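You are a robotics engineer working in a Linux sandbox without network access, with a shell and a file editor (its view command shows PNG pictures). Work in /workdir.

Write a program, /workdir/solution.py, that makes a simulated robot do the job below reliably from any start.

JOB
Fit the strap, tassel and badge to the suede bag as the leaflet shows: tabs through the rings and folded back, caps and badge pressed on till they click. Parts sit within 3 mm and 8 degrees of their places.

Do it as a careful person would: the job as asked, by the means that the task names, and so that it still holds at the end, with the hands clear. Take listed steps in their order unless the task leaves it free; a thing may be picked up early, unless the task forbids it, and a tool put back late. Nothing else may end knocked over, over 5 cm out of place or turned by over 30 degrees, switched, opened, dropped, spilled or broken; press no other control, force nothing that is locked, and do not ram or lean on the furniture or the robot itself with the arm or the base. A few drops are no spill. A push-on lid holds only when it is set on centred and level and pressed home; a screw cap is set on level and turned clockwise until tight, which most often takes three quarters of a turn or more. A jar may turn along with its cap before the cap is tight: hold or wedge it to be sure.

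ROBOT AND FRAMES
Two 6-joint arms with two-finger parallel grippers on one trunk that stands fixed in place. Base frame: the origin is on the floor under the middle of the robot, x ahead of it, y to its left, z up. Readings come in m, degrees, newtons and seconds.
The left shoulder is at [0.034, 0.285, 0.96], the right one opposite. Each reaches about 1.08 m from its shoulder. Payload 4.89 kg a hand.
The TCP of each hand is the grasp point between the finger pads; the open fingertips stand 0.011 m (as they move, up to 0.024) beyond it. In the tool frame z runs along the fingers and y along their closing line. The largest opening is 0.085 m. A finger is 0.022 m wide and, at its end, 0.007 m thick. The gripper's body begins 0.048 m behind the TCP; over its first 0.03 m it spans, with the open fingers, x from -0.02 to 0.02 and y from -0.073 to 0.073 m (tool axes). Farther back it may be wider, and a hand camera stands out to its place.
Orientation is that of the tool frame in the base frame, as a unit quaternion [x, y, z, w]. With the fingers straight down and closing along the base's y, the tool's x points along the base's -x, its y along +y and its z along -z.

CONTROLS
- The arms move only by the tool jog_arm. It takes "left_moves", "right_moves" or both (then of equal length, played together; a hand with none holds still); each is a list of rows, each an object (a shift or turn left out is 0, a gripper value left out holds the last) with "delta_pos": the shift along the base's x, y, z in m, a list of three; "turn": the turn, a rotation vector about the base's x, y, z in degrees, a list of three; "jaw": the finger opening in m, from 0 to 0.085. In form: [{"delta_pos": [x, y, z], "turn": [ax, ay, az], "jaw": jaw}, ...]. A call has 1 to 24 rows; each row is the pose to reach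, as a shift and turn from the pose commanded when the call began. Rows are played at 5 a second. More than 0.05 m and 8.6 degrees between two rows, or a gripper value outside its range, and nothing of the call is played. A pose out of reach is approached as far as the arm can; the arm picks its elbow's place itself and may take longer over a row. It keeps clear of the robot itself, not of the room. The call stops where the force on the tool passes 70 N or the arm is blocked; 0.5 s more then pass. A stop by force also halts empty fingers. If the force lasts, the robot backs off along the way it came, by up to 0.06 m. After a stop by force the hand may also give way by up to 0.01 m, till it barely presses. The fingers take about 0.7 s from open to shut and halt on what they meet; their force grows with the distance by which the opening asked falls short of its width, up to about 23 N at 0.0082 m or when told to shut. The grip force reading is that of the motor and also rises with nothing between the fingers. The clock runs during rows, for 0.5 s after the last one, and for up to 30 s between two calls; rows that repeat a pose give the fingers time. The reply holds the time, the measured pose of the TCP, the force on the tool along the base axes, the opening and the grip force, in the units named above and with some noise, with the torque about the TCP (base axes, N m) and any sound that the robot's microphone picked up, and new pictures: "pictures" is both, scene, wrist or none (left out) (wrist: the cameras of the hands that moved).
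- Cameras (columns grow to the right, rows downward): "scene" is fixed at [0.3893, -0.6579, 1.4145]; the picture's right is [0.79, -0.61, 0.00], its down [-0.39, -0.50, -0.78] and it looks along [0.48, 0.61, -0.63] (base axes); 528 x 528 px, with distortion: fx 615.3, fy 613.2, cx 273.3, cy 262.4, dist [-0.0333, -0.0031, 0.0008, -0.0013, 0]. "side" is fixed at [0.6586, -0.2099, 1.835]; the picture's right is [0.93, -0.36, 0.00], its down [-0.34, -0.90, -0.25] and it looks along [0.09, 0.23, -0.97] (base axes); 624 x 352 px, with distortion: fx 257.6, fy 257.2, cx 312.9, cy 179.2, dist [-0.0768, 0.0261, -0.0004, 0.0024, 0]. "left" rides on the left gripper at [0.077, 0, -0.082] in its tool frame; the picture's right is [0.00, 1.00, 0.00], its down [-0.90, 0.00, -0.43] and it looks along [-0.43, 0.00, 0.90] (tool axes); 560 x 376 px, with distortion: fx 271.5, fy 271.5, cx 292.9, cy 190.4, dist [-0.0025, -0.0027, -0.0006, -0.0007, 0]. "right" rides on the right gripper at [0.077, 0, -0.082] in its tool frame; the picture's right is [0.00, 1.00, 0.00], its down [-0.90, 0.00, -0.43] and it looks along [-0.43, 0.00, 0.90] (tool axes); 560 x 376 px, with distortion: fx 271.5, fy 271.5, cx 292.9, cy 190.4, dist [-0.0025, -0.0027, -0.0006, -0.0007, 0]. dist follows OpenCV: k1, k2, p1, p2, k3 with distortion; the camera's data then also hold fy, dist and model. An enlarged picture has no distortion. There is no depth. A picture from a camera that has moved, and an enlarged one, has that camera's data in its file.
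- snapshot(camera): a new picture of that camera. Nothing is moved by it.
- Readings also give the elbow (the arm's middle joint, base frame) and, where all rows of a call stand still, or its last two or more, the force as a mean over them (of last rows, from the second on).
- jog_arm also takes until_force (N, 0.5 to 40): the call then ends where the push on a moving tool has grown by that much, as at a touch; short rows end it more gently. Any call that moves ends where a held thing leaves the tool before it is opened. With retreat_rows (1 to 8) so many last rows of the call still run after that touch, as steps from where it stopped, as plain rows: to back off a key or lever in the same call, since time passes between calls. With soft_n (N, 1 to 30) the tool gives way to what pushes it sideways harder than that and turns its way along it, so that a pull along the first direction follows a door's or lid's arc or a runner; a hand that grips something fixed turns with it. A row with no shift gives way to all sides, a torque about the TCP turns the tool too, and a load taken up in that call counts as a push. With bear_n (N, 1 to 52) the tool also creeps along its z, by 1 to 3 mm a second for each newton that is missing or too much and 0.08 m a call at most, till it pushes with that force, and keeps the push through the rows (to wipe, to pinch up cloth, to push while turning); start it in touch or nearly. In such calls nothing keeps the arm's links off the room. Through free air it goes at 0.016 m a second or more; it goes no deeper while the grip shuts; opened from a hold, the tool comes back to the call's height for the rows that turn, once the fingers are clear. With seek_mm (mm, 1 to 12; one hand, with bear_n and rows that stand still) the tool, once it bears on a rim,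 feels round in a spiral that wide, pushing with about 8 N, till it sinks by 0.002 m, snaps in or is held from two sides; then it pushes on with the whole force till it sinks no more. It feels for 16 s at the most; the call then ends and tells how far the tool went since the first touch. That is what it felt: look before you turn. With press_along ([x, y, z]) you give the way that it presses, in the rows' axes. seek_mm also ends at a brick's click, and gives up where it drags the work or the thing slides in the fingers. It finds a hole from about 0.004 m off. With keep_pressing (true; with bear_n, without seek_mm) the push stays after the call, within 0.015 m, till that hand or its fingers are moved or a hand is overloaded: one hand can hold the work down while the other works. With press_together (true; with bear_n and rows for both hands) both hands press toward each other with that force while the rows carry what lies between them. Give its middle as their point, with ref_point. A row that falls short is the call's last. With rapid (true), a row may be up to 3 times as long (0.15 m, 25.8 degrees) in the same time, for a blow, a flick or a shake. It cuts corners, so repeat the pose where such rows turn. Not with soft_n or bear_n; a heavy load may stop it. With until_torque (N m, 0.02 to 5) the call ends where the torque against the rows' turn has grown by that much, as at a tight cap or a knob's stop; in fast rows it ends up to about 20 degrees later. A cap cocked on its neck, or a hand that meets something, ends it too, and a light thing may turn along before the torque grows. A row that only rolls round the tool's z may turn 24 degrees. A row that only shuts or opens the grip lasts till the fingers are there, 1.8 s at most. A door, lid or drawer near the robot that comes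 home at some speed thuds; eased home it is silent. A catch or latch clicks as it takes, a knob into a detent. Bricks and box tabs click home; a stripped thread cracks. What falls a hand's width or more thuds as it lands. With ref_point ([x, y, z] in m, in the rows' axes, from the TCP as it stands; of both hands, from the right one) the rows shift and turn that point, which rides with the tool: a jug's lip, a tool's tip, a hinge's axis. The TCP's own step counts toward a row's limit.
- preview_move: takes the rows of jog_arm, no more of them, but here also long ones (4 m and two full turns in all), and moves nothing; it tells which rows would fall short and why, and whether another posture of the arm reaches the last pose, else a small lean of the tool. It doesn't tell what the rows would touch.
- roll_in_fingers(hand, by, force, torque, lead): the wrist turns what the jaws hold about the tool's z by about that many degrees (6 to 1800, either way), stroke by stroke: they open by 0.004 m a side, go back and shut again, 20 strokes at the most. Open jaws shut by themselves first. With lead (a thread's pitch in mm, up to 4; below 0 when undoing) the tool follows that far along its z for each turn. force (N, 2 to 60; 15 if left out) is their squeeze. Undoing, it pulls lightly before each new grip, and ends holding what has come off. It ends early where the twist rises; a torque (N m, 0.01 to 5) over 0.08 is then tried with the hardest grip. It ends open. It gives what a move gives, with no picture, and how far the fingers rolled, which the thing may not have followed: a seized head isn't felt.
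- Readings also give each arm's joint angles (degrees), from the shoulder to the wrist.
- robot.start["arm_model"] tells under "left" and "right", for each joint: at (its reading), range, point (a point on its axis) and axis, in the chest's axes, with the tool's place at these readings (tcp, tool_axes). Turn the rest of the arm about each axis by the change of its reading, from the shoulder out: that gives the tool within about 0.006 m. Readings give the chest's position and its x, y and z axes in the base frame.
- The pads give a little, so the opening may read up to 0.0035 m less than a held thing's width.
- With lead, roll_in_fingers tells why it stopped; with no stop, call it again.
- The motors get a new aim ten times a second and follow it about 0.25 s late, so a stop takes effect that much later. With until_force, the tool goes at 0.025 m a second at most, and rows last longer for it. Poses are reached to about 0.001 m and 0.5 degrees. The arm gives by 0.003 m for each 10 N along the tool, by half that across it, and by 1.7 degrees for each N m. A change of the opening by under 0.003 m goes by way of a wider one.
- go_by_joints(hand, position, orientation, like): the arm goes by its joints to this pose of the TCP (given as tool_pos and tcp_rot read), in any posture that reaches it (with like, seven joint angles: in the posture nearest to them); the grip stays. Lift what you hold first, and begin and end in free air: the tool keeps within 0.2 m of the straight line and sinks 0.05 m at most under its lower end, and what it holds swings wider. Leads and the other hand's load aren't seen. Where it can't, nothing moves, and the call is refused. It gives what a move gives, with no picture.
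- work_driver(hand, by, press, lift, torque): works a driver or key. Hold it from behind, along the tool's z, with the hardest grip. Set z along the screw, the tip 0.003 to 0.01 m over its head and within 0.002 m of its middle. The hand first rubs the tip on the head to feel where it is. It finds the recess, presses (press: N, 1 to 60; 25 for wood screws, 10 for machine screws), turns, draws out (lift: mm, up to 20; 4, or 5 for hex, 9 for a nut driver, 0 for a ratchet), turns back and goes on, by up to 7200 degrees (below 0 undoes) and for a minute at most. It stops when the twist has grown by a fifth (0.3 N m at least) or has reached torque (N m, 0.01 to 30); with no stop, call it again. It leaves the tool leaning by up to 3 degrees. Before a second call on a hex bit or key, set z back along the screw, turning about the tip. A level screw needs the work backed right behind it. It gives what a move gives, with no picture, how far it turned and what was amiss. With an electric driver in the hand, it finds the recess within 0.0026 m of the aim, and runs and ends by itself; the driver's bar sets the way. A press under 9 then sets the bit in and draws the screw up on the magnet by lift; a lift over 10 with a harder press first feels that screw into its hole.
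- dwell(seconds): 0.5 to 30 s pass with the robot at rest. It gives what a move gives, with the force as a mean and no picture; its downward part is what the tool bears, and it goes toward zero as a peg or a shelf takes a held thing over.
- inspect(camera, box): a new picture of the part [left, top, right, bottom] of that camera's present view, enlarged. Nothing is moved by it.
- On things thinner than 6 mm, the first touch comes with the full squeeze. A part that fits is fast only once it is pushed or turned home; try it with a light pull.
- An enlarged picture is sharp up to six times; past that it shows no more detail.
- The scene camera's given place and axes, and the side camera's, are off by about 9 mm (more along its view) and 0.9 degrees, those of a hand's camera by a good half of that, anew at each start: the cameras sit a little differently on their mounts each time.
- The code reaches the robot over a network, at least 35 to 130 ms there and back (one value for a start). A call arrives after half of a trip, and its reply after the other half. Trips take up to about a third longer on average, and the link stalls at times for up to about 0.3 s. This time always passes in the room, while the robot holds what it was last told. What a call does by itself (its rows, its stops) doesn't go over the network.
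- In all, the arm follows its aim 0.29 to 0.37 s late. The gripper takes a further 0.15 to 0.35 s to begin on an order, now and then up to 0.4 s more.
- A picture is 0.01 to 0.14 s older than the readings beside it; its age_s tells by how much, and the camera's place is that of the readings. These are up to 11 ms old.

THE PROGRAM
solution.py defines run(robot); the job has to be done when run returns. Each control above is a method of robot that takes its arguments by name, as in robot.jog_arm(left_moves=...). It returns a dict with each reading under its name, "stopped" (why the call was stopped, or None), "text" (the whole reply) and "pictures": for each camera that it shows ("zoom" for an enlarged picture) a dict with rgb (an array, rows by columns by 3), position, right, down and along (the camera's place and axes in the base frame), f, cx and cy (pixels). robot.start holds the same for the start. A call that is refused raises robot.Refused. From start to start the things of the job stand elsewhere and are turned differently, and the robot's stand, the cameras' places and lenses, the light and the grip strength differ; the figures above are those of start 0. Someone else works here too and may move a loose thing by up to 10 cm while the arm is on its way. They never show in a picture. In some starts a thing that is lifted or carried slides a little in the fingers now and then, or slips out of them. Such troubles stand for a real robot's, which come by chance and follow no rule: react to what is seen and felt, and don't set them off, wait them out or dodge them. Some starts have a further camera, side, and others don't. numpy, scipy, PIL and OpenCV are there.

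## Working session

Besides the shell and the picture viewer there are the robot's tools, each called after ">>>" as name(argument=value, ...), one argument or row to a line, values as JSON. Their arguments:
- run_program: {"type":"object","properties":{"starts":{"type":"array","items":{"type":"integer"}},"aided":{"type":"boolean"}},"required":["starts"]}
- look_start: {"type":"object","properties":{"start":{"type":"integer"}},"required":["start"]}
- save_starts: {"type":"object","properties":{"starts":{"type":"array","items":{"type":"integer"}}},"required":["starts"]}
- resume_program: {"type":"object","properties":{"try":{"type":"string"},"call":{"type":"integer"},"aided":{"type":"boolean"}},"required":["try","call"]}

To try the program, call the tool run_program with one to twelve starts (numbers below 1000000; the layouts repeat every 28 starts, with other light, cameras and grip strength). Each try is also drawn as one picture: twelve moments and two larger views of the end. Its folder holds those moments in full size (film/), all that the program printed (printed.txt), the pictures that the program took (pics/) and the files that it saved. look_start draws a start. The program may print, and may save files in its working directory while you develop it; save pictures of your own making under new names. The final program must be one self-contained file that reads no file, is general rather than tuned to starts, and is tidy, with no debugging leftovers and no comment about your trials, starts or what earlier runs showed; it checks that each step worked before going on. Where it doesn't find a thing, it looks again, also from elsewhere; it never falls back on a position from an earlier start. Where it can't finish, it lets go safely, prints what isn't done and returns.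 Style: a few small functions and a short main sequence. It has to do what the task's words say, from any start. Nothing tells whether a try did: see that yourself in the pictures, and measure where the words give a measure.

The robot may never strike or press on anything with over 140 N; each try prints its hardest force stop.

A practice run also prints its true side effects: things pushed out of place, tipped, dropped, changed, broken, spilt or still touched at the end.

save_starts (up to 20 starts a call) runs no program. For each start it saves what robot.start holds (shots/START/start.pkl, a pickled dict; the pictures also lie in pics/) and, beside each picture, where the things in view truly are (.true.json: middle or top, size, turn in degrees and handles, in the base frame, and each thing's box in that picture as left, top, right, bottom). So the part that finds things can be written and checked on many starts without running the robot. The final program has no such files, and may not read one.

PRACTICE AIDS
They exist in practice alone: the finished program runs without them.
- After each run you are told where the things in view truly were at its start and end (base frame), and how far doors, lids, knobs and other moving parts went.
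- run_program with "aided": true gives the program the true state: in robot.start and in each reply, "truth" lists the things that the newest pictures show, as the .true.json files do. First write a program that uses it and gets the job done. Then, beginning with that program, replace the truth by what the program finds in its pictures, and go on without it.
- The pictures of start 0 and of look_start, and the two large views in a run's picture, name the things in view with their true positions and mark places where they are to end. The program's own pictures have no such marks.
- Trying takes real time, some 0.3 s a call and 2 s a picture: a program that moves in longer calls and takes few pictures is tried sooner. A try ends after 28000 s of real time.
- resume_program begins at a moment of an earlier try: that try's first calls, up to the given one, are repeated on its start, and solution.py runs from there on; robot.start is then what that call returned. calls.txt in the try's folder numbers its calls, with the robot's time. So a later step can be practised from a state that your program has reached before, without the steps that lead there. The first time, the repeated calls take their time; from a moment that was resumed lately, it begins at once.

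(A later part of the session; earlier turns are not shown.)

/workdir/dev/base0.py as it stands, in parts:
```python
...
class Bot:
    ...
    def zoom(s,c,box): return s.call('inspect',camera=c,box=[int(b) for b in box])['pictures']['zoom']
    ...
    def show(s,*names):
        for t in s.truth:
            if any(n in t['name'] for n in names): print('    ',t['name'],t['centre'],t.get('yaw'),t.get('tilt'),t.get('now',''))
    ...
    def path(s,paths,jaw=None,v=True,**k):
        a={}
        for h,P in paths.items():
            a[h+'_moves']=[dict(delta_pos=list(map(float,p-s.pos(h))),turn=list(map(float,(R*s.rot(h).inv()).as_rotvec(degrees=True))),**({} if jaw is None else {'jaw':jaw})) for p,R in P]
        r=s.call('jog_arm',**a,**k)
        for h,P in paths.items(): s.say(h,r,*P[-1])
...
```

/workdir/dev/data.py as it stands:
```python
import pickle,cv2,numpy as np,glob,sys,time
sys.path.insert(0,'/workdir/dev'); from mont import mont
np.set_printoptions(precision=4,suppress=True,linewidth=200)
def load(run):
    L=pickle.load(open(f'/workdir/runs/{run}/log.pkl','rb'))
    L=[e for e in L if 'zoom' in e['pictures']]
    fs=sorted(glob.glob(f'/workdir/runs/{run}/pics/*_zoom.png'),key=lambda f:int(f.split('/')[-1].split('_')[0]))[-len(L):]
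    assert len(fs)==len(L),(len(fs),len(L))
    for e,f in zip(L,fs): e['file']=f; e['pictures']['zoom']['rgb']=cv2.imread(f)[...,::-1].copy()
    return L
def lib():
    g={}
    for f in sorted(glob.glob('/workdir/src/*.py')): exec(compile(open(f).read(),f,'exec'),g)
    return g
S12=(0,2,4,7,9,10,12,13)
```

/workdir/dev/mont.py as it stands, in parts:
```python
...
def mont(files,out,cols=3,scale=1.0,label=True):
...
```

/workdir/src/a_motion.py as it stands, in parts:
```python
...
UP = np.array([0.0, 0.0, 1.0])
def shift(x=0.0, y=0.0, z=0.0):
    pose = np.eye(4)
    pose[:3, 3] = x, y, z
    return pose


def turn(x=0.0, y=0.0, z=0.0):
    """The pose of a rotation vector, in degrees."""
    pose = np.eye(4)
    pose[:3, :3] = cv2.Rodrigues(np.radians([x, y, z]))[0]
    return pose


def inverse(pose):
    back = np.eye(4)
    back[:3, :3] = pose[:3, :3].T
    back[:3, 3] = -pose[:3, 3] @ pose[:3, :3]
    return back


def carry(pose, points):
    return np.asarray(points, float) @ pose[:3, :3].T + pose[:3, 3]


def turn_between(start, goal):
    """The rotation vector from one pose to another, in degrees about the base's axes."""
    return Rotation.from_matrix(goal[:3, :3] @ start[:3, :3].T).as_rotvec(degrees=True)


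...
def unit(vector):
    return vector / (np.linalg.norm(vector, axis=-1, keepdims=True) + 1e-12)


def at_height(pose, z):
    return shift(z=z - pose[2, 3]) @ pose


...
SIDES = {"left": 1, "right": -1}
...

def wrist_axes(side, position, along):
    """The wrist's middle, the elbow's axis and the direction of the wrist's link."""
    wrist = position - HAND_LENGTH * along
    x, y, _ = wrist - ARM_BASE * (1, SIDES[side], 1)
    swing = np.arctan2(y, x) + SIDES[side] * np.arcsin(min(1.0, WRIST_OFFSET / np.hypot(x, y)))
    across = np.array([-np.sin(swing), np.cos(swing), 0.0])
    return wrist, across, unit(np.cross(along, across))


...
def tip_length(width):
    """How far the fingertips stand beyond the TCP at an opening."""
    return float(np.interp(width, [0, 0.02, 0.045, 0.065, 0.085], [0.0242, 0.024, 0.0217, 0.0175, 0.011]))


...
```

```bash
cd /workdir && cat > src/b_shapes.py <<'E'


# ---------------------------------------------------------------- outlines

# An outline is a table of samples: place (3), direction (3), outward direction (3), the radius of
# the rounding, and the least and most that the outward direction may face the eye for it to show.

def line(start, end, outward=(0, 0, 0), radius=0.0, facing=(-1, 1), pitch=0.003):
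    start, end = np.array(start, float), np.array(end, float)
    count = max(1, round(np.linalg.norm(end - start) / pitch + 0.01))
    places = start + np.outer((np.arange(count) + 0.5) / count, end - start)
    rest = [*unit(end - start), *unit(np.array(outward, float)), radius, *facing]
    return np.hstack([places, np.tile(rest, (count, 1))])


def wire(points, radius, pitch=0.003):
    """Both flanks of a round wire."""
    return np.vstack([line(*ends[::way], radius=radius, pitch=pitch)
                      for ends in zip(points, points[1:]) for way in (1, -1)])


def block(low, high, rounding=0.0, pitch=0.003):
    """A box: a sharp one shows every edge in sight, a rounded one only its silhouette."""
    middle, half = np.add(low, high) / 2, np.abs(np.subtract(high, low)) / 2 - rounding
    edges = []
    for axis, first, second in itertools.product(range(3), (-1, 1), (-1, 1)):
        along, outward = np.roll([1, 0, 0], axis), np.roll([0, first, second], axis)
        edges.append(line(middle + half * (outward - along), middle + half * (outward + along), outward,
                          rounding, (-0.71, 0.71 if rounding else 1), pitch))
    return np.vstack(edges)


def hoop(radius, z, slope=90.0, facing=(0.2, 1), count=24):
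    """A circle about the z axis, on a surface whose normal rises by slope."""
    around = (np.arange(count) + 0.5) * 2 * np.pi / count
    spoke = np.column_stack([np.cos(around), np.sin(around), np.zeros(count)])
    outward = np.cos(np.radians(slope)) * spoke + np.sin(np.radians(slope)) * UP
    return np.hstack([radius * spoke + z * UP, np.cross(UP, spoke), outward, np.tile([0, *facing], (count, 1))])


def placed(pose, outline):
    turned = [outline[:, i:i + 3] @ pose[:3, :3].T for i in (3, 6)]
    return np.hstack([carry(pose, outline[:, :3]), *turned, outline[:, 9:]])


def grid(xs, ys, zs):
    return np.array(list(itertools.product(*map(np.atleast_1d, (xs, ys, zs)))), float)


class Shape:
    """The look of a thing: its outline, and points of it by colour."""

    def __init__(self, *outlines, **colours):
        table = np.vstack(outlines).astype(np.float32)
        self.place, self.along, self.outward = table[:, 0:3], table[:, 3:6], table[:, 6:9]
        self.radius, self.least, self.most = table[:, 9:].T
        self.colours = colours

    def rim(self, eyes):
        """For each eye, in the shape's frame: the points of the outline and which of them show."""
        normal = unit(np.cross(self.along, self.place - eyes[:, None].astype(np.float32)))
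        facing = -np.sum(np.cross(normal, self.along) * self.outward, -1)
        normal *= np.where(np.sum(normal * self.outward, -1) < 0, -1, 1)[..., None]
        return self.place + self.radius[:, None] * normal, (facing >= self.least) & (facing <= self.most)
E
cat > src/d_vision.py <<'E'


# ---------------------------------------------------------------- pictures

MOUNT = shift(0.0769, 0, -0.0811) @ turn(y=-25.47) @ turn(z=90)
EDGE_BINS = 12
# Middle and spread of each colour, in log(red / blue) and log(green / mean of red and blue).
COLOURS = {"table": (-0.28, 0.04, 0.16, 0.07), "suede": (0.85, 0.08, 0.2, 0.06), "wood": (0.63, 0.12, 0.2, 0.06),
           "leather": (0.52, -0.05, 0.25, 0.06), "brass": (1.16, 0.39, 0.4, 0.13), "red": (1.1, -0.36, 0.4, 0.13)}


def edge_points(logs):
    """The edges of a picture, to a fraction of a pixel: their places and the angles of their normals."""
    smooth = cv2.GaussianBlur(logs, (0, 0), 0.8)
    dx, dy = (cv2.Scharr(smooth, cv2.CV_32F, i, 1 - i, scale=1 / 32) for i in (1, 0))
    xx, yy, xy = (dx * dx).mean(2), (dy * dy).mean(2), (dx * dy).mean(2)
    strength = np.sqrt(np.hypot(xx - yy, 2 * xy))
    rows, columns = np.nonzero(strength > max(0.008, 3.5 * np.percentile(strength, 40)))
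    angles = np.arctan2(2 * xy[rows, columns], (xx - yy)[rows, columns]) / 2
    normals = np.column_stack([np.cos(angles), np.sin(angles)])
    places = np.column_stack([columns, rows])
    before, peak, after = (ndimage.map_coordinates(strength, (places + k * normals).T[::-1], order=1) for k in (-1, 0, 1))
    crest = (peak > before) & (peak >= after) & (np.minimum(before, after) > 0)
    offset = (after - before)[crest] / (2 * (2 * peak - before - after)[crest])
    return places[crest] + offset[:, None] * normals[crest], angles[crest]


class View:
    """A picture from a hand's camera, with its edges and colours."""

    def __init__(self, hand, picture):
        self.hand = hand
        self.tool = hand.offset @ camera_pose(picture) @ inverse(MOUNT)
        self.focal, self.centre = picture["f"], np.array([picture["cx"], picture["cy"]])
        self.logs = np.log(np.asarray(picture["rgb"], np.float32) + 6)
        self.size = self.logs.shape[1::-1]
        self.clear = self.clear_of_fingers(hand.width)
        self.maps = {}
        places, angles = edge_points(np.log(np.asarray(picture["rgb"], np.float32) + 25))
        keep = self.sample(self.clear, places)
        self.index_edges(places[keep], angles[keep])

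    @property
    def pose(self):
        return self.tool @ self.hand.mount

    def pixels(self, points):
        """Where points in the camera's frame are in the picture."""
        return self.centre + self.focal * points[..., :2] / np.maximum(points[..., 2:], 0.01)

    def project(self, points):
        return self.pixels(carry(inverse(self.pose), points))

    def cells(self, pixels):
        return tuple(np.clip(pixels[..., i] + 0.5, 0, self.size[i] - 1).astype(int) for i in (1, 0))

    def sample(self, image, pixels):
        return image[self.cells(pixels)]

    def clear_of_fingers(self, width):
        clear = np.zeros(self.logs.shape[:2], np.uint8)
        clear[2:-2, 2:-2] = 1
        for piece in finger_pieces(width, margin=0.0005):
            corners = self.pixels(carry(inverse(self.hand.mount), piece))
            cv2.fillConvexPoly(clear, cv2.convexHull(corners.round().astype(np.int32)), 0)
        return clear > 0

    def index_edges(self, places, angles):
        """Notes for each pixel and direction the nearest edge, and for each edge its plane through the eye."""
        normals = np.column_stack([np.cos(angles), np.sin(angles)])
        planes = unit(np.column_stack([normals, -np.sum(normals * (places - self.centre), 1) / self.focal]))
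        self.places = np.vstack([places, [1e4, 1e4]]).astype(np.float32)
        self.planes = np.vstack([planes, [0, 0, 0]]).astype(np.float32)
        self.nearest = np.full((EDGE_BINS, *self.clear.shape), -1, np.int32)
        for k in range(EDGE_BINS):
            chosen = np.flatnonzero(np.abs(np.sin(angles - k * np.pi / EDGE_BINS)) < 0.29)
            if len(chosen):
                numbers = np.full(self.clear.shape, -1, np.int32)
                numbers[self.cells(places[chosen])] = chosen
                labels = cv2.distanceTransformWithLabels(np.uint8(numbers < 0), cv2.DIST_L2, 5,
                                                         labelType=cv2.DIST_LABEL_PIXEL)[1]
                self.nearest[k] = numbers[numbers >= 0][labels - 1]

    def colour(self, name):
        """How well each pixel has a colour, from 0 to 1."""
        if name not in self.maps:
            red, green, blue = cv2.split(cv2.blur(self.logs, (3, 3)))
            warm, greenish, warm_spread, green_spread = COLOURS[name]
            misfit = ((red - blue - warm) / warm_spread) ** 2 + ((green - (red + blue) / 2 - greenish) / green_spread) ** 2
            self.maps[name] = self.clear / (1 + (misfit / 1.5) ** 2)
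        return self.maps[name]

    def match(self, shape, poses):
        """For a shape at each pose: its outline in the camera's frame, which samples of it are in sight,
        and the plane of the nearest edge and the distance to that edge for each."""
        local = (inverse(self.pose) @ poses).astype(np.float32)
        axes, origin = local[:, :3, :3].transpose(0, 2, 1), local[:, None, :3, 3]
        rim, shown = shape.rim(-(origin @ local[:, :3, :3])[:, 0])
        rim, along = rim @ axes + origin, shape.along @ axes
        course = along[..., :2] * rim[..., 2:] - rim[..., :2] * along[..., 2:]
        bins = np.rint(np.arctan2(course[..., 0], -course[..., 1]) * EDGE_BINS / np.pi).astype(int) % EDGE_BINS
        pixels = self.pixels(rim)
        rows, columns = self.cells(pixels)
        edges = self.nearest[bins, rows, columns]
        apart = np.maximum(np.linalg.norm(self.places[edges] - pixels, axis=-1) - 1, 0) * np.abs(rim[..., 2]) / self.focal
        planes = self.planes[edges]
        return rim, shown & self.clear[rows, columns], planes, np.maximum(apart, np.abs(np.sum(planes * rim, -1)))


def camera_pose(picture):
    pose = shift(*picture["position"])
    pose[:3, :3] = Rotation.from_matrix(np.transpose([picture[key] for key in ("right", "down", "along")])).as_matrix()
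    return pose


# ---------------------------------------------------------------- fitting shapes to pictures

def likeness(shape, views, poses, tolerance):
    """How well the pictures show a shape at each pose, from 0 to 1."""
    poses = np.reshape(poses, (-1, 4, 4))
    found, sought, tinted, probed = np.zeros((4, len(poses)))
    for view in views:
        _, shown, _, miss = view.match(shape, poses)
        found += np.sum(shown / (1 + (miss / tolerance) ** 2), 1)
        sought += shown.sum(1)
        for name, points in shape.colours.items():
            pixels = view.project(points @ poses[:, :3, :3].transpose(0, 2, 1) + poses[:, None, :3, 3])
            in_sight, fit = view.sample(view.clear, pixels), view.sample(view.colour(name.removeprefix("no_")), pixels)
            tinted += np.sum(in_sight - fit if name.startswith("no_") else fit, 1) / len(points)
            probed += in_sight.mean(1)
    return found / np.maximum(sought, 0.1 * len(shape.place)) * (tinted + 0.01) / (probed + 0.01)


def settle(shape, views, poses, freedom, tolerances, axes=np.eye(4)):
    """Draws each pose to the nearest edges. freedom is how far it may well shift (m) and turn (degrees)
    along and about the given axes."""
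    poses = np.array(poses, float).reshape(-1, 4, 4)
    basis = np.kron(np.eye(2), axes[:3, :3]) * [*freedom[:3], *np.radians(freedom[3:])]
    gone = np.zeros((len(poses), 6, 1))
    for tolerance in tolerances:
        stiffness, pull = np.tile(np.eye(6), (len(poses), 1, 1)), -gone
        for view in views:
            rim, shown, planes, miss = view.match(shape, poses)
            normals, levers = planes @ view.pose[:3, :3].T, carry(view.pose, rim) - poses[:, None, :3, 3]
            slopes = np.concatenate([normals, np.cross(levers, normals)], -1) @ basis
            weighted = slopes.transpose(0, 2, 1) * (shown * (tolerance / (tolerance ** 2 + miss ** 2)) ** 2)[:, None]
            stiffness = stiffness + weighted @ slopes
            pull = pull - weighted @ np.sum(planes * rim, -1, keepdims=True)
        step = np.linalg.solve(stiffness, pull)
        gone += step
        twist = step[..., 0] @ basis.T
        poses[:, :3, :3] = Rotation.from_rotvec(twist[:, 3:]).as_matrix() @ poses[:, :3, :3]
        poses[:, :3, 3] += twist[:, :3]
    return poses
E
cat > src/c_things.py <<'E'


def finger_pieces(width, margin=0.0):
    """The corners of convex pieces that enclose the fingers, in the tool's frame."""
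    tip, inner = tip_length(width), width / 2 - margin
    sections = [(tip + margin, 0.011, inner, width / 2 + 0.0075), (tip - 0.012, 0.011, inner, width / 2 + 0.014),
                (tip - 0.039, 0.011, inner, width / 2 + 0.022), (tip - 0.04, 0.02, inner, width / 2 + 0.028),
                (-0.05, 0.02, 0.0, max(width / 2 + 0.031, 0.066))]
    rings = [grid([-half - margin, half + margin], [near, far + margin], z) for z, half, near, far in sections]
    return [np.vstack(pair) * (1, side, 1) for pair in zip(rings, rings[1:]) for side in (1, -1)]
E
cat > dev/off.py <<'E'
# offline helpers
from data import *
globals().update(lib())
class FakeHand:
    def __init__(s,side): s.side=side; s.offset=np.eye(4); s.mount=MOUNT.copy(); s.width=0.085
def mkview(e,hands):
    side=e['args']['camera']; h=hands[side]; h.width=e[side+'_width']; v=View(h,e['pictures']['zoom']); v.rgb=e['pictures']['zoom']['rgb']; v.e=e; return v
def tpose(t): return shift(*t['centre'])@turn(z=t['yaw'])
def things(e,n): return [t for t in e['truth'] if n in t['name']]
def tbag(e): return at_height(tpose(things(e,'bag')[0])@shift(y=-0.005),0)
def draw(v,items,scale=1,edges=False,mask=True):
    im=cv2.resize(v.rgb,None,fx=scale,fy=scale,interpolation=cv2.INTER_CUBIC)
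    if mask:
        m=cv2.resize(np.uint8(v.clear),None,fx=scale,fy=scale,interpolation=0); im[cv2.morphologyEx(m,cv2.MORPH_GRADIENT,np.ones((2,2)))>0]=(0,255,255)
    if edges:
        for p in v.places[:-1]: im[int((p[1]+.5)*scale),int((p[0]+.5)*scale)]=(255,255,0)
    for shape,pose in items:
        rim,shown,pl,miss=v.match(shape,pose[None])
        for p,m in zip(v.pixels(rim[0][shown[0]]),miss[0][shown[0]]):
            cv2.circle(im,(int(((p[0]+.5)*scale-.5)*16),int(((p[1]+.5)*scale-.5)*16)),14,(0,255,0) if m<0.0003 else (255,0,255),-1,cv2.LINE_AA,4)
    return im
def ortho(v,F,x,y,z,res):
    X,Y=np.meshgrid(np.arange(x[0],x[1],res),np.arange(y[1],y[0],-res)); p=v.project(carry(F,np.dstack([X,Y,X*0+z]))).astype(np.float32)
    return cv2.remap(v.rgb,p[...,0],p[...,1],cv2.INTER_CUBIC)
E
python - <<'E'
import sys; sys.path.insert(0,'dev')
from off import *
for s in (0,12):
    e=pickle.load(open(f'shots/{s}/start.pkl','rb'))
    for side in SIDES: print(s,side,((camera_pose(e['pictures'][side])@inverse(MOUNT))[:3,3]-e[side+'_tool_pos'])*1000)
L=load('012_start7'); H={k:FakeHand(k) for k in SIDES}
t=time.time(); V=[mkview(e,H) for e in L if e['tag']=='cal']; print((time.time()-t)/6,[len(v.places) for v in V])
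S=Shape(*[block((x-.0125,.019,.796),(x+.0125,.063,.8015)) for x in(-.09,.09)],*[block((x-.0125,.0735,.80),(x+.0125,.0765,.86)) for x in(-.09,.09)],block((-.0125,.0285,.8),(.0125,.0315,.839)),
  wire([(-.153,-.09,.795),(-.153,.09,.795)],.002),wire([(.153,-.09,.795),(.153,.09,.795)],.002),wire([(-.13,-.108,.795),(.13,-.108,.795)],.002),wire([(-.13,.108,.795),(.13,.108,.795)],.002))
v=V[3]; B=tbag(v.e); P=[B@shift(x,y) for x in np.arange(-2,3)*.004 for y in np.arange(-2,3)*.004]
t=time.time();P=settle(S,[v],P,(.01,.01,.01,1,1,1),np.geomspace(.004,.0004,12)); sc=likeness(S,[v],P,.0005); print(time.time()-t,sc.round(2)); B=P[sc.argmax()]
o=ortho(v,B,(-.17,.17),(-.13,.13),.796,0.0004)
for x in range(-160,161,20): cv2.line(o,(int((x+170)/.4),0),(int((x+170)/.4),999),(255,255,255) if x==0 else (0,90,255),1)
for y in range(-120,121,20): cv2.line(o,(0,int((130-y)/.4)),(999,int((130-y)/.4)),(255,255,255) if y==0 else (0,90,255),1)
mont([draw(v,[(S,B)],1.7,edges=True),o],'v/a.png',2,1)
E
```

```text
0 left [ 0.6613  0.0963 -0.0367]
0 right [0.223  0.042  0.1218]
12 left [-1.0589 -0.269   0.039 ]
12 right [-0.6662 -0.2438 -0.0679]
0.0659850041071574 [10921, 10742, 10714, 10347, 10239, 10098]
0.09592819213867188 [0.17 0.23 0.22 0.21 0.09 0.22 0.23 0.24 0.21 0.13 0.2  0.23 0.23 0.21 0.15 0.3  0.4  0.35 0.34 0.17 0.32 0.4  0.39 0.4  0.18]
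```

View /workdir/v/a.png

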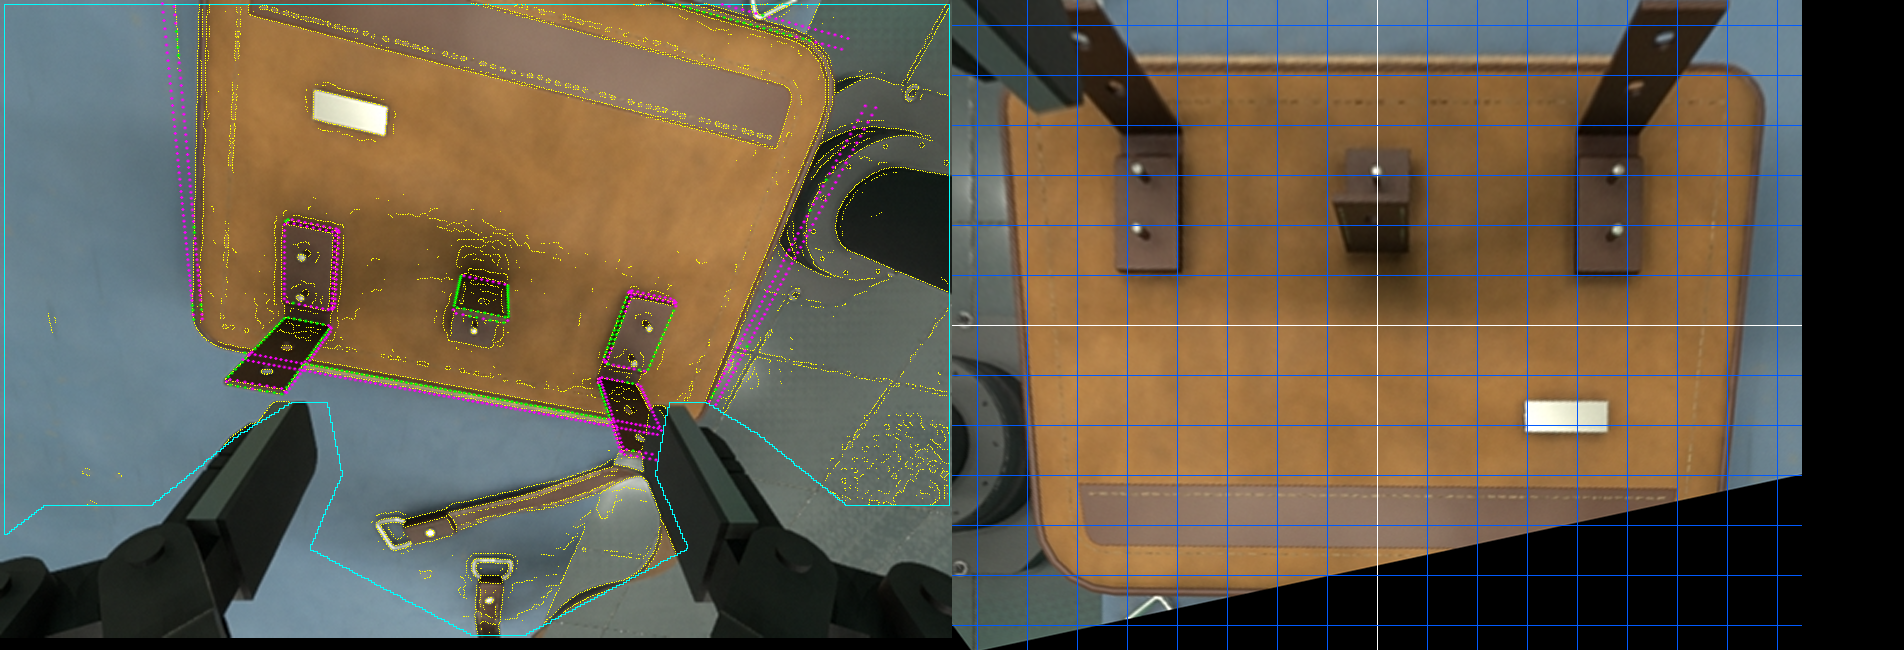

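```bash
cd /workdir && python - <<'E'
s=open('src/d_vision.py').read()
s=s.replace("""    rows, columns = np.nonzero(strength > max(0.008, 3.5 * np.percentile(strength, 40)))
""","""    grain, halo = max(0.008, 3.5 * np.percentile(strength, 40)), 0.2 * cv2.dilate(strength, np.ones((9, 9)))
    rows, columns = np.nonzero(strength > np.maximum(grain, halo))
""")
open('src/d_vision.py','w').write(s)
E
cat > dev/ba1.py <<'E'
from off import *
def vec(x): return shift(*x[:3])@turn(*np.degrees(x[3:6]))
P0=dict(z0=.796,bw=.0125,by0=.019,by1=.063,by2=.0665,bz=.8015,tx=.09,tw=.0125,tt=.0015,tl=.057,my=.03,ml=.036,mb0=.042,mb1=.064,h1=.02,h2=.042,mh=.023,hr=.003,s1=.055,s2=.033,ms=.053,sr=.0017,
 px=.075,py=-.037,pa=.016,pb=.006,pz=.7985,y0=-.0645,y1=-.089,sx0=.12,sx1=.118,sz=.7965,pr=.0018,qz=.7955,qt=.103,qb=-.107,qx0=.1345,qx1=.149)
def bagshape(p,ang):
    o=[]; T=lambda L,hs: np.vstack([block((-p['tw'],-p['tt'],0),(p['tw'],p['tt'],L),pitch=.0031)]+[placed(shift(0,0,h)@turn(x=sg*90),hoop(p['hr'],p['tt'],count=10,facing=(.4,1))) for h in hs for sg in(1,-1)])
    for sg,a in((-1,ang[0]),(1,ang[2])):
        x=sg*p['tx']; o+=[block((x-p['bw'],p['by0'],p['z0']),(x+p['bw'],p['by1'],p['bz']))]
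        t=T(p['tl'],(p['h1'],p['h2'])); o+=[placed(shift(x,.075,.803)@turn(x=a),t[t[:,2]>1e-4])]
        o+=[wire([(x,y,.803),(x,y,.807)],p['sr'],.001) for y in(p['s1'],p['s2'])]
        o+=[wire([(sg*p['qx0'],-.07,p['qz']),(sg*p['qx1'],.08,p['qz'])],p['pr'],.006),line((sg*p['sx0'],-.066,p['sz']),(sg*p['sx1'],-.08,p['sz']))]
    t=T(p['ml'],(p['mh'],)); o+=[placed(shift(0,p['my'],.803)@turn(x=-ang[1]),t[t[:,2]>1e-4]),block((-p['bw'],p['mb0'],p['z0']),(p['bw'],p['mb1'],p['bz'])),wire([(0,p['ms'],.803),(0,p['ms'],.807)],p['sr'],.001)]
    o+=[block((p['px']-p['pa'],p['py']-p['pb'],p['z0']),(p['px']+p['pa'],p['py']+p['pb'],p['pz']))]
    o+=[line((-.105,p[k],p['sz']),(.105,p[k],p['sz']),pitch=.004) for k in('y0','y1')]+[wire([(-.105,p[k],p['qz']),(.105,p[k],p['qz'])],p['pr'],.006) for k in('qt','qb')]
    return Shape(*o)
if __name__=='__main__':
    runs=[]
    for r in ['003_start0']+[f'012_start{s}' for s in(0,2,4,7,9,12)]:
        L=load(r); H={k:FakeHand(k) for k in SIDES}; V=[mkview(e,H) for e in (L[:6] if r[2]=='3' else L) if e.get('tag','cal') in('cal',)]
        ang=[0,0,0]
        for v in V:
            for i,n in enumerate(('left l','middle l','right l')):
                for t in things(v.e,n): ang[i]=t['now']
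        B=tbag(V[0].e); S=bagshape(P0,ang)
        for v in V:
            P=settle(S,[v],[B@shift(x,y) for x in np.arange(-2,3)*.004 for y in np.arange(-2,3)*.004],(.01,.01,.01,1,1,1),np.geomspace(.004,.0004,12)); v.B=P[likeness(S,[v],P,.0005).argmax()]
        runs.append(dict(r=r,V=V,H=H,ang=ang,B=B,x=np.zeros(17)))
    keys=list(P0); p=np.array([P0[k] for k in keys])
    def local(R,x,v):
        i=3 if v.hand.side=='right' else 9
        return inverse(v.tool@MOUNT@vec(x[i:i+6]))@R['B']@shift(x[0],x[1])@turn(z=np.degrees(x[2]))
    def res(R,x,S):
        out=[]
        for v in R['V']:
            Lc=local(R,x,v); q=carry(Lc,S.rim(inverse(Lc)[None,:3,3])[0][0]); out.append(np.sum(q*v.pl,1))
        return np.concatenate(out)
    for it,tol in enumerate([.001,.0007,.0005,.0004,.0003,.0003,.0002,.0002,.0002]):
        n=len(p); N=n+17*len(runs); A=np.diag(np.r_[np.full(n,1/.002**2),np.full(N-n,1/.02**2)]); g=np.zeros(N); st=[]
        for k,R in enumerate(runs):
            S=bagshape(dict(zip(keys,p)),R['ang']); w=[]
            for v in R['V']:
                rim,sh,pl,miss=v.match(S,(v.B if it==0 else v.pose@local(R,R['x'],v))[None]); v.pl=pl[0].astype(float); w.append(sh[0]*(tol/(tol**2+miss[0]**2))**2); st.append(np.median(miss[0][sh[0]]))
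            w=np.concatenate(w); r0=res(R,R['x'],S); J=np.zeros((len(r0),N))
            for i in range(n):
                for d in(2e-5,-2e-5):
                    r1=bagshape(dict(zip(keys,p+d*np.eye(n)[i])),R['ang'])
                    if len(r1.place)==len(S.place): J[:,i]=(res(R,R['x'],r1)-r0)/d; break
            for i in range(15): J[:,n+17*k+i]=(res(R,R['x']+1e-4*np.eye(17)[i],S)-r0)/1e-4
            A+=J.T@(J*w[:,None]); g-=J.T@(w*r0)
        d=np.linalg.solve(A,g); p+=d[:n]
        for k,R in enumerate(runs): R['x']+=d[n+17*k:n+17*k+17]
    print((np.array(st)*1000).round(2))
    print({k:round(float(v)*1000,2) for k,v in zip(keys,p)})
    for R in runs: print(R['r'],(R['x'][:15]*1000).round(1))
    pickle.dump({R['r']:dict(right=MOUNT@vec(R['x'][3:9]),left=MOUNT@vec(R['x'][9:15]),B=R['B']@shift(*R['x'][:2])@turn(z=np.degrees(R['x'][2]))) for R in runs},open('dev/cal.pkl','wb'))
    R=runs[0]; S=bagshape(dict(zip(keys,p)),R['ang']); ims=[draw(v,[(S,v.pose@local(R,R['x'],v))],1.5,mask=False) for v in (R['V'][0],R['V'][3],R['V'][4])]
    R=runs[4]; v=R['V'][5]; v.hand.mount=MOUNT@vec(R['x'][9:15]); v.clear=v.clear_of_fingers(.085); mont(ims+[draw(v,[(S,v.pose@local(R,R['x'],v))],1.5)],'v/a.png',2,1)
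E
time python dev/ba1.py
```

```text
[0.31 0.23 0.26 0.17 0.16 0.22 0.2  0.34 0.17 0.23 0.2  0.2  0.24 0.24 0.19 0.31 0.18 0.24 0.18 0.28 0.21 0.29 0.21 0.21 0.2  0.2  0.23 0.26 0.25 0.22 0.18 0.25 0.17 0.27 0.21 0.22 0.18 0.21 0.16
 0.24 0.2  0.17]
{'z0': 795.21, 'bw': 11.96, 'by0': 21.0, 'by1': 62.78, 'by2': 66.5, 'bz': 800.11, 'tx': 87.44, 'tw': 11.88, 'tt': 1.31, 'tl': 53.11, 'my': 30.38, 'ml': 34.48, 'mb0': 42.51, 'mb1': 66.14, 'h1': 19.68, 'h2': 41.14, 'mh': 22.24, 'hr': 3.16, 's1': 54.65, 's2': 33.31, 'ms': 53.9, 'sr': 1.43, 'px': 72.74, 'py': -33.62, 'pa': 15.64, 'pb': 5.93, 'pz': 798.24, 'y0': -60.6, 'y1': -85.19, 'sx0': 115.79, 'sx1': 113.37, 'sz': 795.57, 'pr': 1.52, 'qz': 791.29, 'qt': 102.22, 'qb': -103.89, 'qx0': 135.07, 'qx1': 147.35}
003_start0 [ 2.1 -0.9 -0.3 -3.5  1.  11.7 -4.3  2.4 -1.5  0.   0.   0.   0.   0.   0. ]
012_start0 [  0.5  -1.3   1.6  -3.2   0.2  12.5  -6.3   2.3  -5.9   0.1  -3.    1.  -11.2   3.2   8.1]
012_start2 [ -0.7  -1.4   3.9  -0.6  -2.7   1.2  -8.7  -9.7 -10.8  -2.4  -1.   18.1  -2.1   0.3   0.9]
012_start4 [ -0.7  -1.3   0.2   0.1  -0.6   4.9 -12.1  -0.3   0.3  -0.3   2.    3.5  -6.2  -2.3  -4.4]
012_start7 [  0.9  -1.1   7.5   4.2  -0.9   1.   -6.5  11.5  -0.4   2.6  -0.7   7.1 -11.3  13.6 -15.2]
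012_start9 [ 1.1 -0.9  3.3  1.7 -9.1  0.4 -5.8 -5.8  2.  -0.9 -0.4  4.4 -4.9  9.7 -4.2]
012_start12 [-0.8 -1.2 -5.5 -2.4 -4.5 15.7 -8.7 -6.  13.6 -2.3  0.6  9.6  0.1  2.1 -0.4]
real	0m33.015s
user	0m34.652s
sys	0m0.996s
```

```bash
cd /workdir && sed -i "s|np.full(n,1/.002\*\*2)|[1e14 if k in('tx','bz') else 1/.002**2 for k in keys]|; s|qz=.7955|qz=.7935|; s|tl=.057|tl=.056|;s|qx0=.1345,qx1=.149|qx0=.1385,qx1=.151|; s|mb1=.064|mb1=.066|; s|\[.001,.0007,|[.001,.001,.0007,.0007,.0005,|" dev/ba1.py && python dev/ba1.py
```

```text
[0.17 0.2  0.19 0.12 0.16 0.19 0.19 0.39 0.2  0.23 0.18 0.22 0.18 0.23 0.22 0.25 0.22 0.3  0.19 0.32 0.28 0.38 0.21 0.24 0.2  0.21 0.25 0.22 0.22 0.21 0.16 0.28 0.2  0.27 0.24 0.23 0.16 0.21 0.2
 0.22 0.2  0.21]
{'z0': 796.07, 'bw': 12.27, 'by0': 19.35, 'by1': 62.39, 'by2': 66.5, 'bz': 801.5, 'tx': 90.0, 'tw': 12.23, 'tt': 1.33, 'tl': 55.96, 'my': 29.02, 'ml': 36.77, 'mb0': 41.52, 'mb1': 65.95, 'h1': 21.45, 'h2': 43.53, 'mh': 24.26, 'hr': 3.26, 's1': 53.99, 's2': 32.04, 'ms': 53.0, 'sr': 1.6, 'px': 74.85, 'py': -36.92, 'pa': 16.15, 'pb': 6.11, 'pz': 799.33, 'y0': -64.65, 'y1': -90.01, 'sx0': 119.85, 'sx1': 117.64, 'sz': 796.59, 'pr': 1.52, 'qz': 791.65, 'qt': 103.32, 'qb': -109.55, 'qx0': 140.03, 'qx1': 152.17}
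003_start0 [-0.8  0.3 -5.3 -2.6  1.9  5.3 -3.8 -2.7  0.2  0.   0.   0.   0.   0.   0. ]
012_start0 [  0.5   0.3   4.   -3.2   1.7   4.9  -5.7   2.6  -8.   -0.3  -1.5  -7.1 -10.3   4.5   6. ]
012_start2 [ -0.7   0.2   1.1  -0.2  -1.3  -6.7  -8.3 -11.   -7.9  -2.2   0.5  10.4  -1.5  -1.3   3.5]
012_start4 [ -0.8   0.3   0.6   0.1   1.1  -2.8 -10.7  -0.2   0.1  -0.6   3.7  -4.4  -4.8  -1.3  -4.8]
012_start7 [  0.8   0.5   4.4   4.6   0.5  -7.   -6.5  10.1   2.6   3.    1.   -0.7 -10.2  11.7 -12.7]
012_start9 [ 1.   0.7 -1.2  2.2 -7.9 -7.6 -5.5 -7.8  6.5 -0.5  1.1 -3.7 -4.3  7.  -0. ]
012_start12 [-0.9  0.4 -6.4 -2.2 -3.2  8.3 -8.5 -6.9 14.7 -2.4  2.2  1.9  1.1  1.4  0.5]
```

View /workdir/v/a.png

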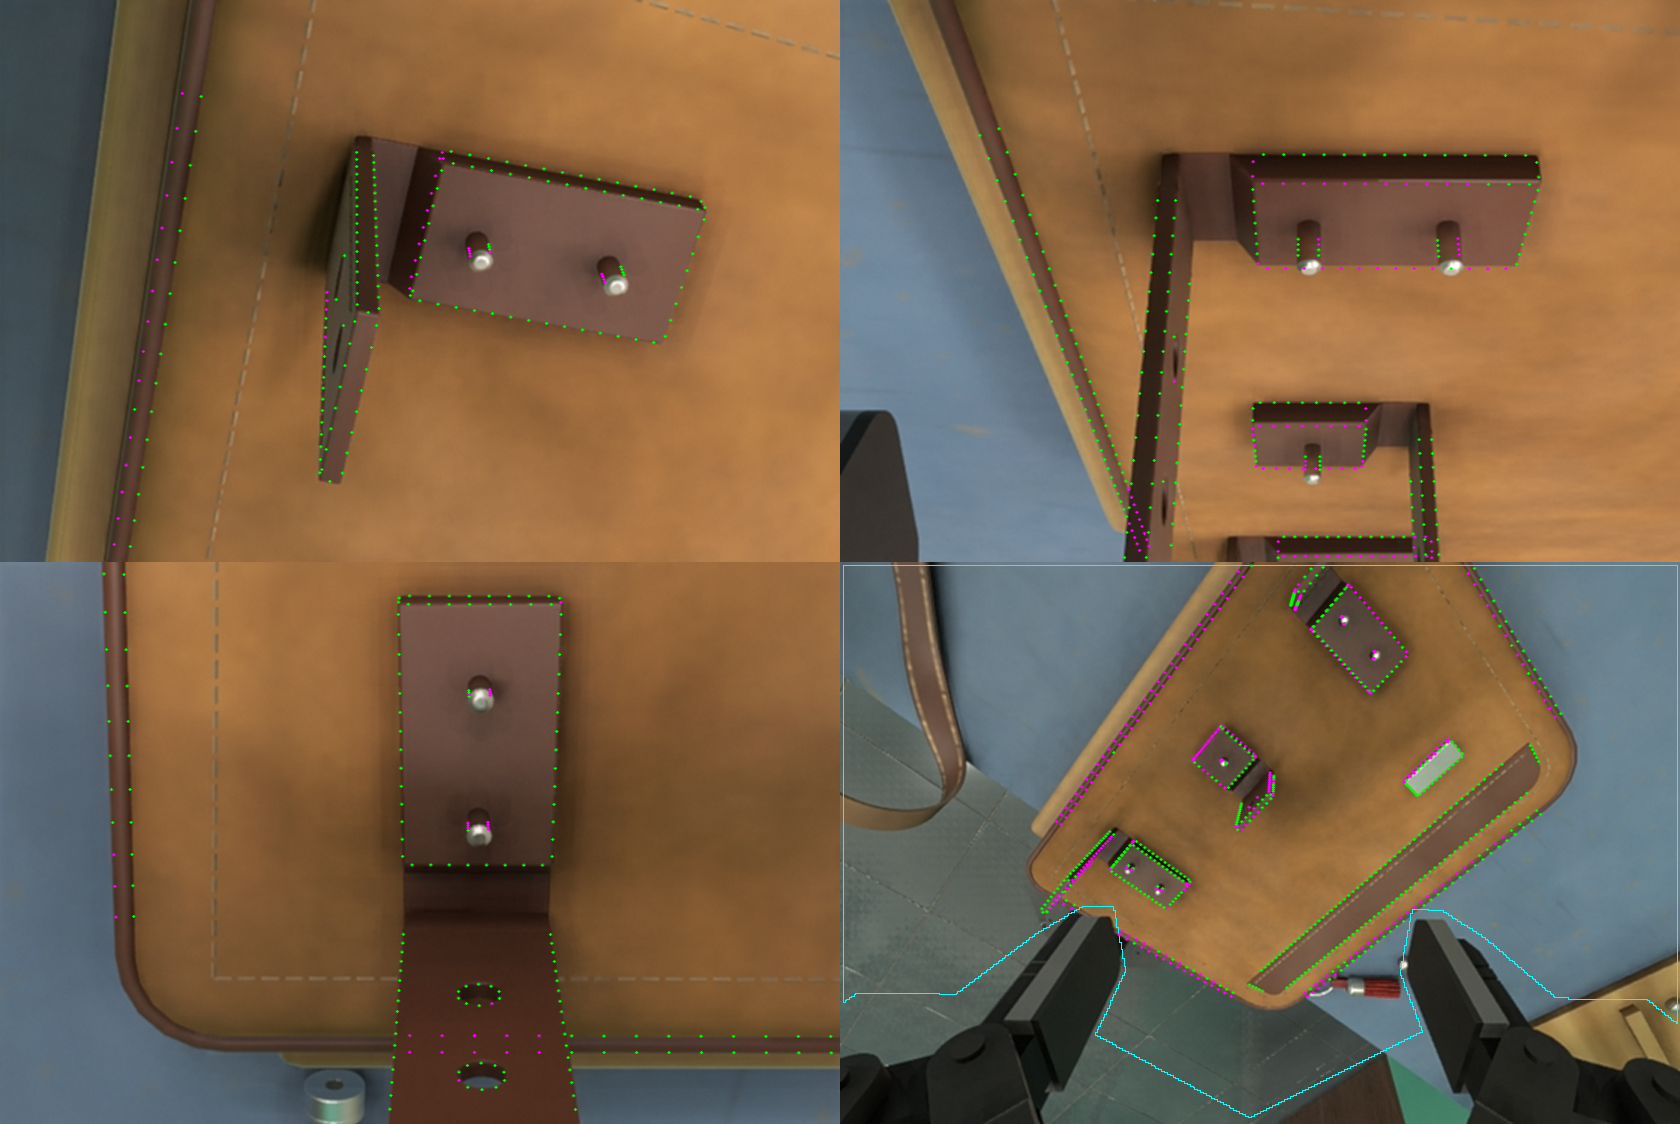

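```bash
cd /workdir && cat > /tmp/t.py <<'E'
import sys; sys.path.insert(0,'dev')
from ba1 import *
C=pickle.load(open('dev/cal.pkl','rb'))
p={'z0': 796.07, 'bw': 12.27, 'by0': 19.35, 'by1': 62.39, 'by2': 66.5, 'bz': 801.5, 'tx': 90.0, 'tw': 12.23, 'tt': 1.33, 'tl': 55.96, 'my': 29.02, 'ml': 36.77, 'mb0': 41.52, 'mb1': 65.95, 'h1': 21.45, 'h2': 43.53, 'mh': 24.26, 'hr': 3.26, 's1': 53.99, 's2': 32.04, 'ms': 53.0, 'sr': 1.6, 'px': 74.85, 'py': -36.92, 'pa': 16.15, 'pb': 6.11, 'pz': 799.33, 'y0': -64.65, 'y1': -90.01, 'sx0': 119.85, 'sx1': 117.64, 'sz': 796.59, 'pr': 1.52, 'qz': 791.65, 'qt': 103.32, 'qb': -109.55, 'qx0': 140.03, 'qx1': 152.17}
S=bagshape({k:v/1000 for k,v in p.items()},[0,0,0]); ims=[]
for s in (0,2,4,7,9,12):
    r=f'012_start{s}'; L=load(r); H={k:FakeHand(k) for k in SIDES}
    for k in H: H[k].mount=C[r][k]
    V=[mkview(e,H) for e in L if e['tag']=='cal']; B=C[r]['B']; o=[]
    for v in V:
        P=settle(S,[v],[B],(.01,.01,.01,1,1,1),np.geomspace(.0006,.0003,12))[0]
        o.append(np.r_[(carry(P,[0,0,.8])-carry(B,[0,0,.8]))@v.pose[:3,:3]*1000,turn_between(B,P)@v.pose[:3,:3]])
    print(s,[(v.focal,*v.centre) for v in V[::3]].__repr__().replace('np.float64',''));  print(np.array(o).round(2).reshape(2,-1))
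    for v in V[::3]:
        ims.append(np.hstack([ortho(v,v.tool@turn(y=90)@turn(z=90),xr,(-.01,.02),.011,.00015) for xr in((-.055,-.037),(.037,.055))]))
mont(ims,'v/a.png',6,1)
E
python /tmp/t.py
```

```text
0 [(268.1, (292.4), (189.7)), (268.1, (292.4), (189.7))]
[[ 0.11  0.12  0.11 -0.11 -0.07 -0.02  0.08 -0.52 -0.35 -0.01 -0.08 -0.02  0.22  0.16  0.27  0.11  0.02 -0.09]
 [-0.25 -0.08 -0.1  -0.09  0.05 -0.03 -0.02 -0.14  0.23  0.01  0.01 -0.05  0.07  0.08  0.25 -0.04 -0.   -0.03]]
2 [(268.1, (292.4), (189.7)), (268.1, (292.4), (189.7))]
[[-0.15 -0.2   0.08  0.03  0.09  0.02  0.06 -0.18 -0.06  0.12  0.02  0.04  0.17  0.08  0.06 -0.04 -0.05 -0.06]
 [ 0.06  0.09  0.11  0.18 -0.    0.02 -0.09 -0.38 -0.37  0.18 -0.1  -0.07 -0.48  0.43  0.03 -0.05 -0.01  0.04]]
4 [(268.1, (292.4), (189.7)), (268.1, (292.4), (189.7))]
[[ 0.16  0.02  0.15  0.11 -0.02 -0.02 -0.13 -0.18 -0.17  0.02 -0.17 -0.02 -0.04  0.2   0.47  0.01  0.05 -0.  ]
 [-0.45  0.26  0.03  0.22  0.09  0.06 -0.03 -0.34 -0.38  0.19  0.02  0.05 -0.13 -0.03 -0.07  0.01  0.13  0.01]]
7 [(268.1, (292.4), (189.7)), (268.1, (292.4), (189.7))]
[[-0.03  0.07  0.12 -0.03 -0.03 -0.01  0.07  0.04 -0.39 -0.09  0.07  0.09  0.02 -0.08  0.06  0.06  0.06  0.02]
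 [-0.05 -0.06 -0.05 -0.08  0.02 -0.03 -0.1  -0.23  0.15 -0.05 -0.05 -0.06  0.09 -0.01 -0.01  0.02 -0.04 -0.02]]
9 [(268.1, (292.4), (189.7)), (268.1, (292.4), (189.7))]
[[-0.01 -0.09  0.11  0.02  0.06  0.02 -0.   -0.23 -0.06  0.02  0.03  0.03  0.08  0.12  0.1  -0.01 -0.05 -0.01]
 [ 0.01  0.09  0.07  0.11 -0.07 -0.03 -0.03 -0.34 -0.13 -0.02 -0.05 -0.08 -0.01 -0.01 -0.18  0.   -0.06  0.04]]
12 [(268.1, (292.4), (189.7)), (268.1, (292.4), (189.7))]
[[ 0.   -0.02 -0.15 -0.11 -0.09 -0.05 -0.08 -0.18  0.02 -0.05  0.01  0.07  0.17  0.04  0.25 -0.02 -0.02 -0.03]
 [ 0.07  0.05  0.08 -0.02  0.01 -0.02 -0.11 -0.24 -0.46  0.02  0.06  0.03 -0.04 -0.03  0.08  0.02 -0.01  0.03]]
```

View /workdir/v/a.png

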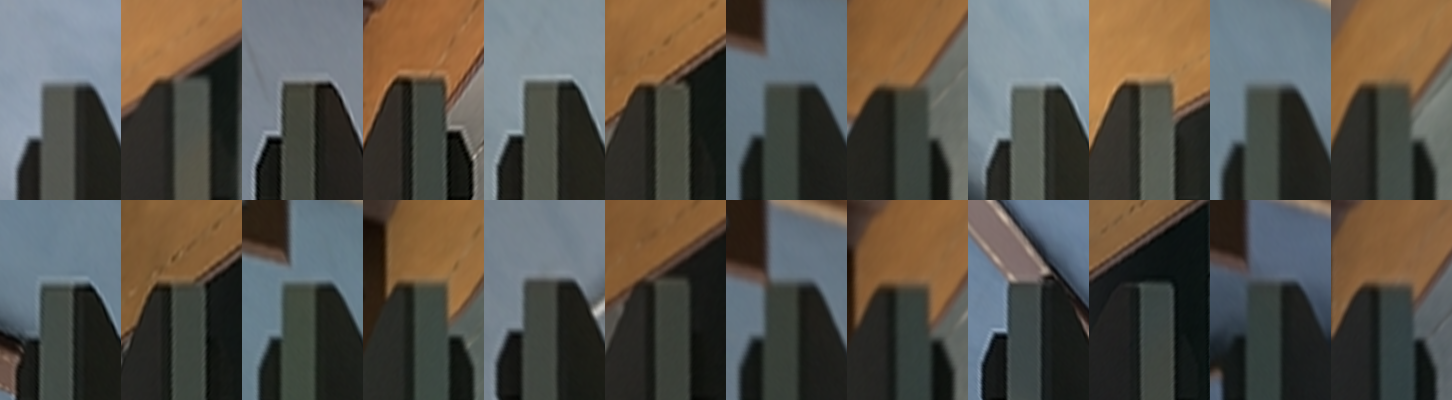

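```bash
cd /workdir && python - <<'E'
s=open('dev/ba1.py').read()
s=s.replace("qx1=.151)","qx1=.151,fx=0,fy=0,cx=0,cy=0,k1=0,dz=0)")
s=s.replace("def res(R,x,S):","def res(R,x,S,p):")
s=s.replace("Lc=local(R,x,v); q=carry(Lc,S.rim(inverse(Lc)[None,:3,3])[0][0]);","Lc=local(R,x,v)@shift(z=p[-1]); q=carry(Lc,S.rim(inverse(Lc)[None,:3,3])[0][0]); q[:,:2]=q[:,:2]*(1+10*p[-6:-4]+10*p[-2]*np.minimum(np.sum(q[:,:2]**2,1)/q[:,2]**2,2)[:,None])+10*p[-4:-2]*q[:,2:];")
s=s.replace("w.append(sh[0]*(tol/(tol**2+miss[0]**2))**2); st.append(np.median(miss[0][sh[0]]))","w.append(sh[0]*(miss[0]<2*tol+.0002))")
s=s.replace("w=np.concatenate(w); r0=res(R,R['x'],S);","w=np.concatenate(w); r0=res(R,R['x'],S,p); st.append(np.median(np.abs(r0[w]))); w=w*(tol/(tol**2+(it>0)*r0**2))**2;")
s=s.replace("res(R,R['x'],r1)","res(R,R['x'],r1,p+d*np.eye(n)[i])").replace("[i],S)-r0)","[i],S,p)-r0)")
s=s.replace("rim,sh,pl,miss=v.match(S,(v.B if it==0 else v.pose@local(R,R['x'],v))[None])","v.B=settle(S,[v],[v.B],(.01,.01,.01,1,1,1),[tol]*4)[0]; rim,sh,pl,miss=v.match(S,v.B[None])")
s=s.replace("def bagshape","P0.update({k:v/1000 for k,v in {'z0': 796.07, 'bw': 12.27, 'by0': 19.35, 'by1': 62.39, 'tw': 12.23, 'tt': 1.33, 'tl': 55.96, 'my': 29.02, 'ml': 36.77, 'mb0': 41.52, 'mb1': 65.95, 'h1': 21.45, 'h2': 43.53, 'mh': 24.26, 'hr': 3.26, 's1': 53.99, 's2': 32.04, 'ms': 53.0, 'sr': 1.6, 'px': 74.85, 'py': -36.92, 'pa': 16.15, 'pb': 6.11, 'pz': 799.33, 'y0': -64.65, 'y1': -90.01, 'sx0': 119.85, 'sx1': 117.64, 'sz': 796.59, 'pr': 1.52, 'qz': 791.65, 'qt': 103.32, 'qb': -109.55, 'qx0': 140.03, 'qx1': 152.17}.items()})\ndef bagshape")
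open('dev/ba1.py','w').write(s)
E
python dev/ba1.py; python - <<'E'
import json,glob
for f in ['runs/005_start33/pics/000_right.json','runs/005_start33/pics/000_left.json','runs/005_start5/pics/000_right.json']+sorted(glob.glob('runs/005_start33/pics/*zoom.json'))[:2]:
    d=json.load(open(f)); print({k:v for k,v in d.items() if k not in('position','right','down','along')})
E
```

```text
[0.13 0.14 0.15 0.16 0.15 0.14 0.13]
{'z0': 796.54, 'bw': 12.3, 'by0': 19.44, 'by1': 62.46, 'by2': 66.5, 'bz': 801.5, 'tx': 90.0, 'tw': 12.21, 'tt': 1.34, 'tl': 56.16, 'my': 29.12, 'ml': 37.09, 'mb0': 41.55, 'mb1': 66.06, 'h1': 21.74, 'h2': 43.82, 'mh': 24.6, 'hr': 3.24, 's1': 54.03, 's2': 32.12, 'ms': 53.01, 'sr': 1.61, 'px': 74.81, 'py': -36.79, 'pa': 16.14, 'pb': 6.11, 'pz': 799.67, 'y0': -64.6, 'y1': -89.92, 'sx0': 119.77, 'sx1': 117.6, 'sz': 796.87, 'pr': 1.51, 'qz': 791.8, 'qt': 103.38, 'qb': -109.57, 'qx0': 139.99, 'qx1': 152.32, 'fx': -0.27, 'fy': -0.35, 'cx': -0.18, 'cy': -0.34, 'k1': -0.1, 'dz': -1.17}
003_start0 [-0.8  0.2 -4.9 -2.8  1.3  6.9 -0.5 -3.4  0.5  0.   0.   0.   0.   0.   0. ]
012_start0 [  0.6   0.2   7.5  -4.    1.3   6.6  -2.4   4.5 -11.2  -0.7  -2.1  -5.2  -7.5   5.1   3.1]
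012_start2 [ -0.6   0.1   5.6  -1.   -1.8  -5.1  -5.2  -9.5 -12.   -2.6   0.   12.2   1.6  -0.4  -0.5]
012_start4 [-0.7  0.3 -0.1 -0.3  0.4 -1.2 -8.6 -0.4  0.8 -0.4  3.  -2.6 -2.5 -3.5 -4.1]
012_start7 [  0.9   0.4   8.7   3.9  -0.   -5.3  -3.4  11.8  -1.1   2.6   0.3   1.1  -7.9  12.6 -16.3]
012_start9 [ 1.1  0.6  2.2  1.5 -8.3 -5.9 -2.1 -6.7  3.5 -0.9  0.6 -1.9 -1.4  7.7 -3.1]
012_start12 [-0.8  0.3 -4.6 -2.6 -3.6  9.9 -4.7 -6.6 13.2 -2.5  1.7  3.6  4.1  0.9 -1.2]
{'f': 271.5, 'cx': 292.9, 'cy': 190.4, 'fy': 271.5, 'dist': [-0.0025, -0.0027, -0.0006, -0.0007, 0], 'model': 'radial', 'age_s': 0.028}
{'f': 271.5, 'cx': 292.9, 'cy': 190.4, 'fy': 271.5, 'dist': [-0.0025, -0.0027, -0.0006, -0.0007, 0], 'model': 'radial', 'age_s': 0.028}
{'f': 271.5, 'cx': 292.9, 'cy': 190.4, 'fy': 271.5, 'dist': [-0.0025, -0.0027, -0.0006, -0.0007, 0], 'model': 'radial', 'age_s': 0.032}
{'f': 1998.6, 'cx': 356.2, 'cy': 50.0, 'age_s': 0.041}
{'f': 1998.6, 'cx': 356.2, 'cy': 50.0, 'age_s': 0.018}
```

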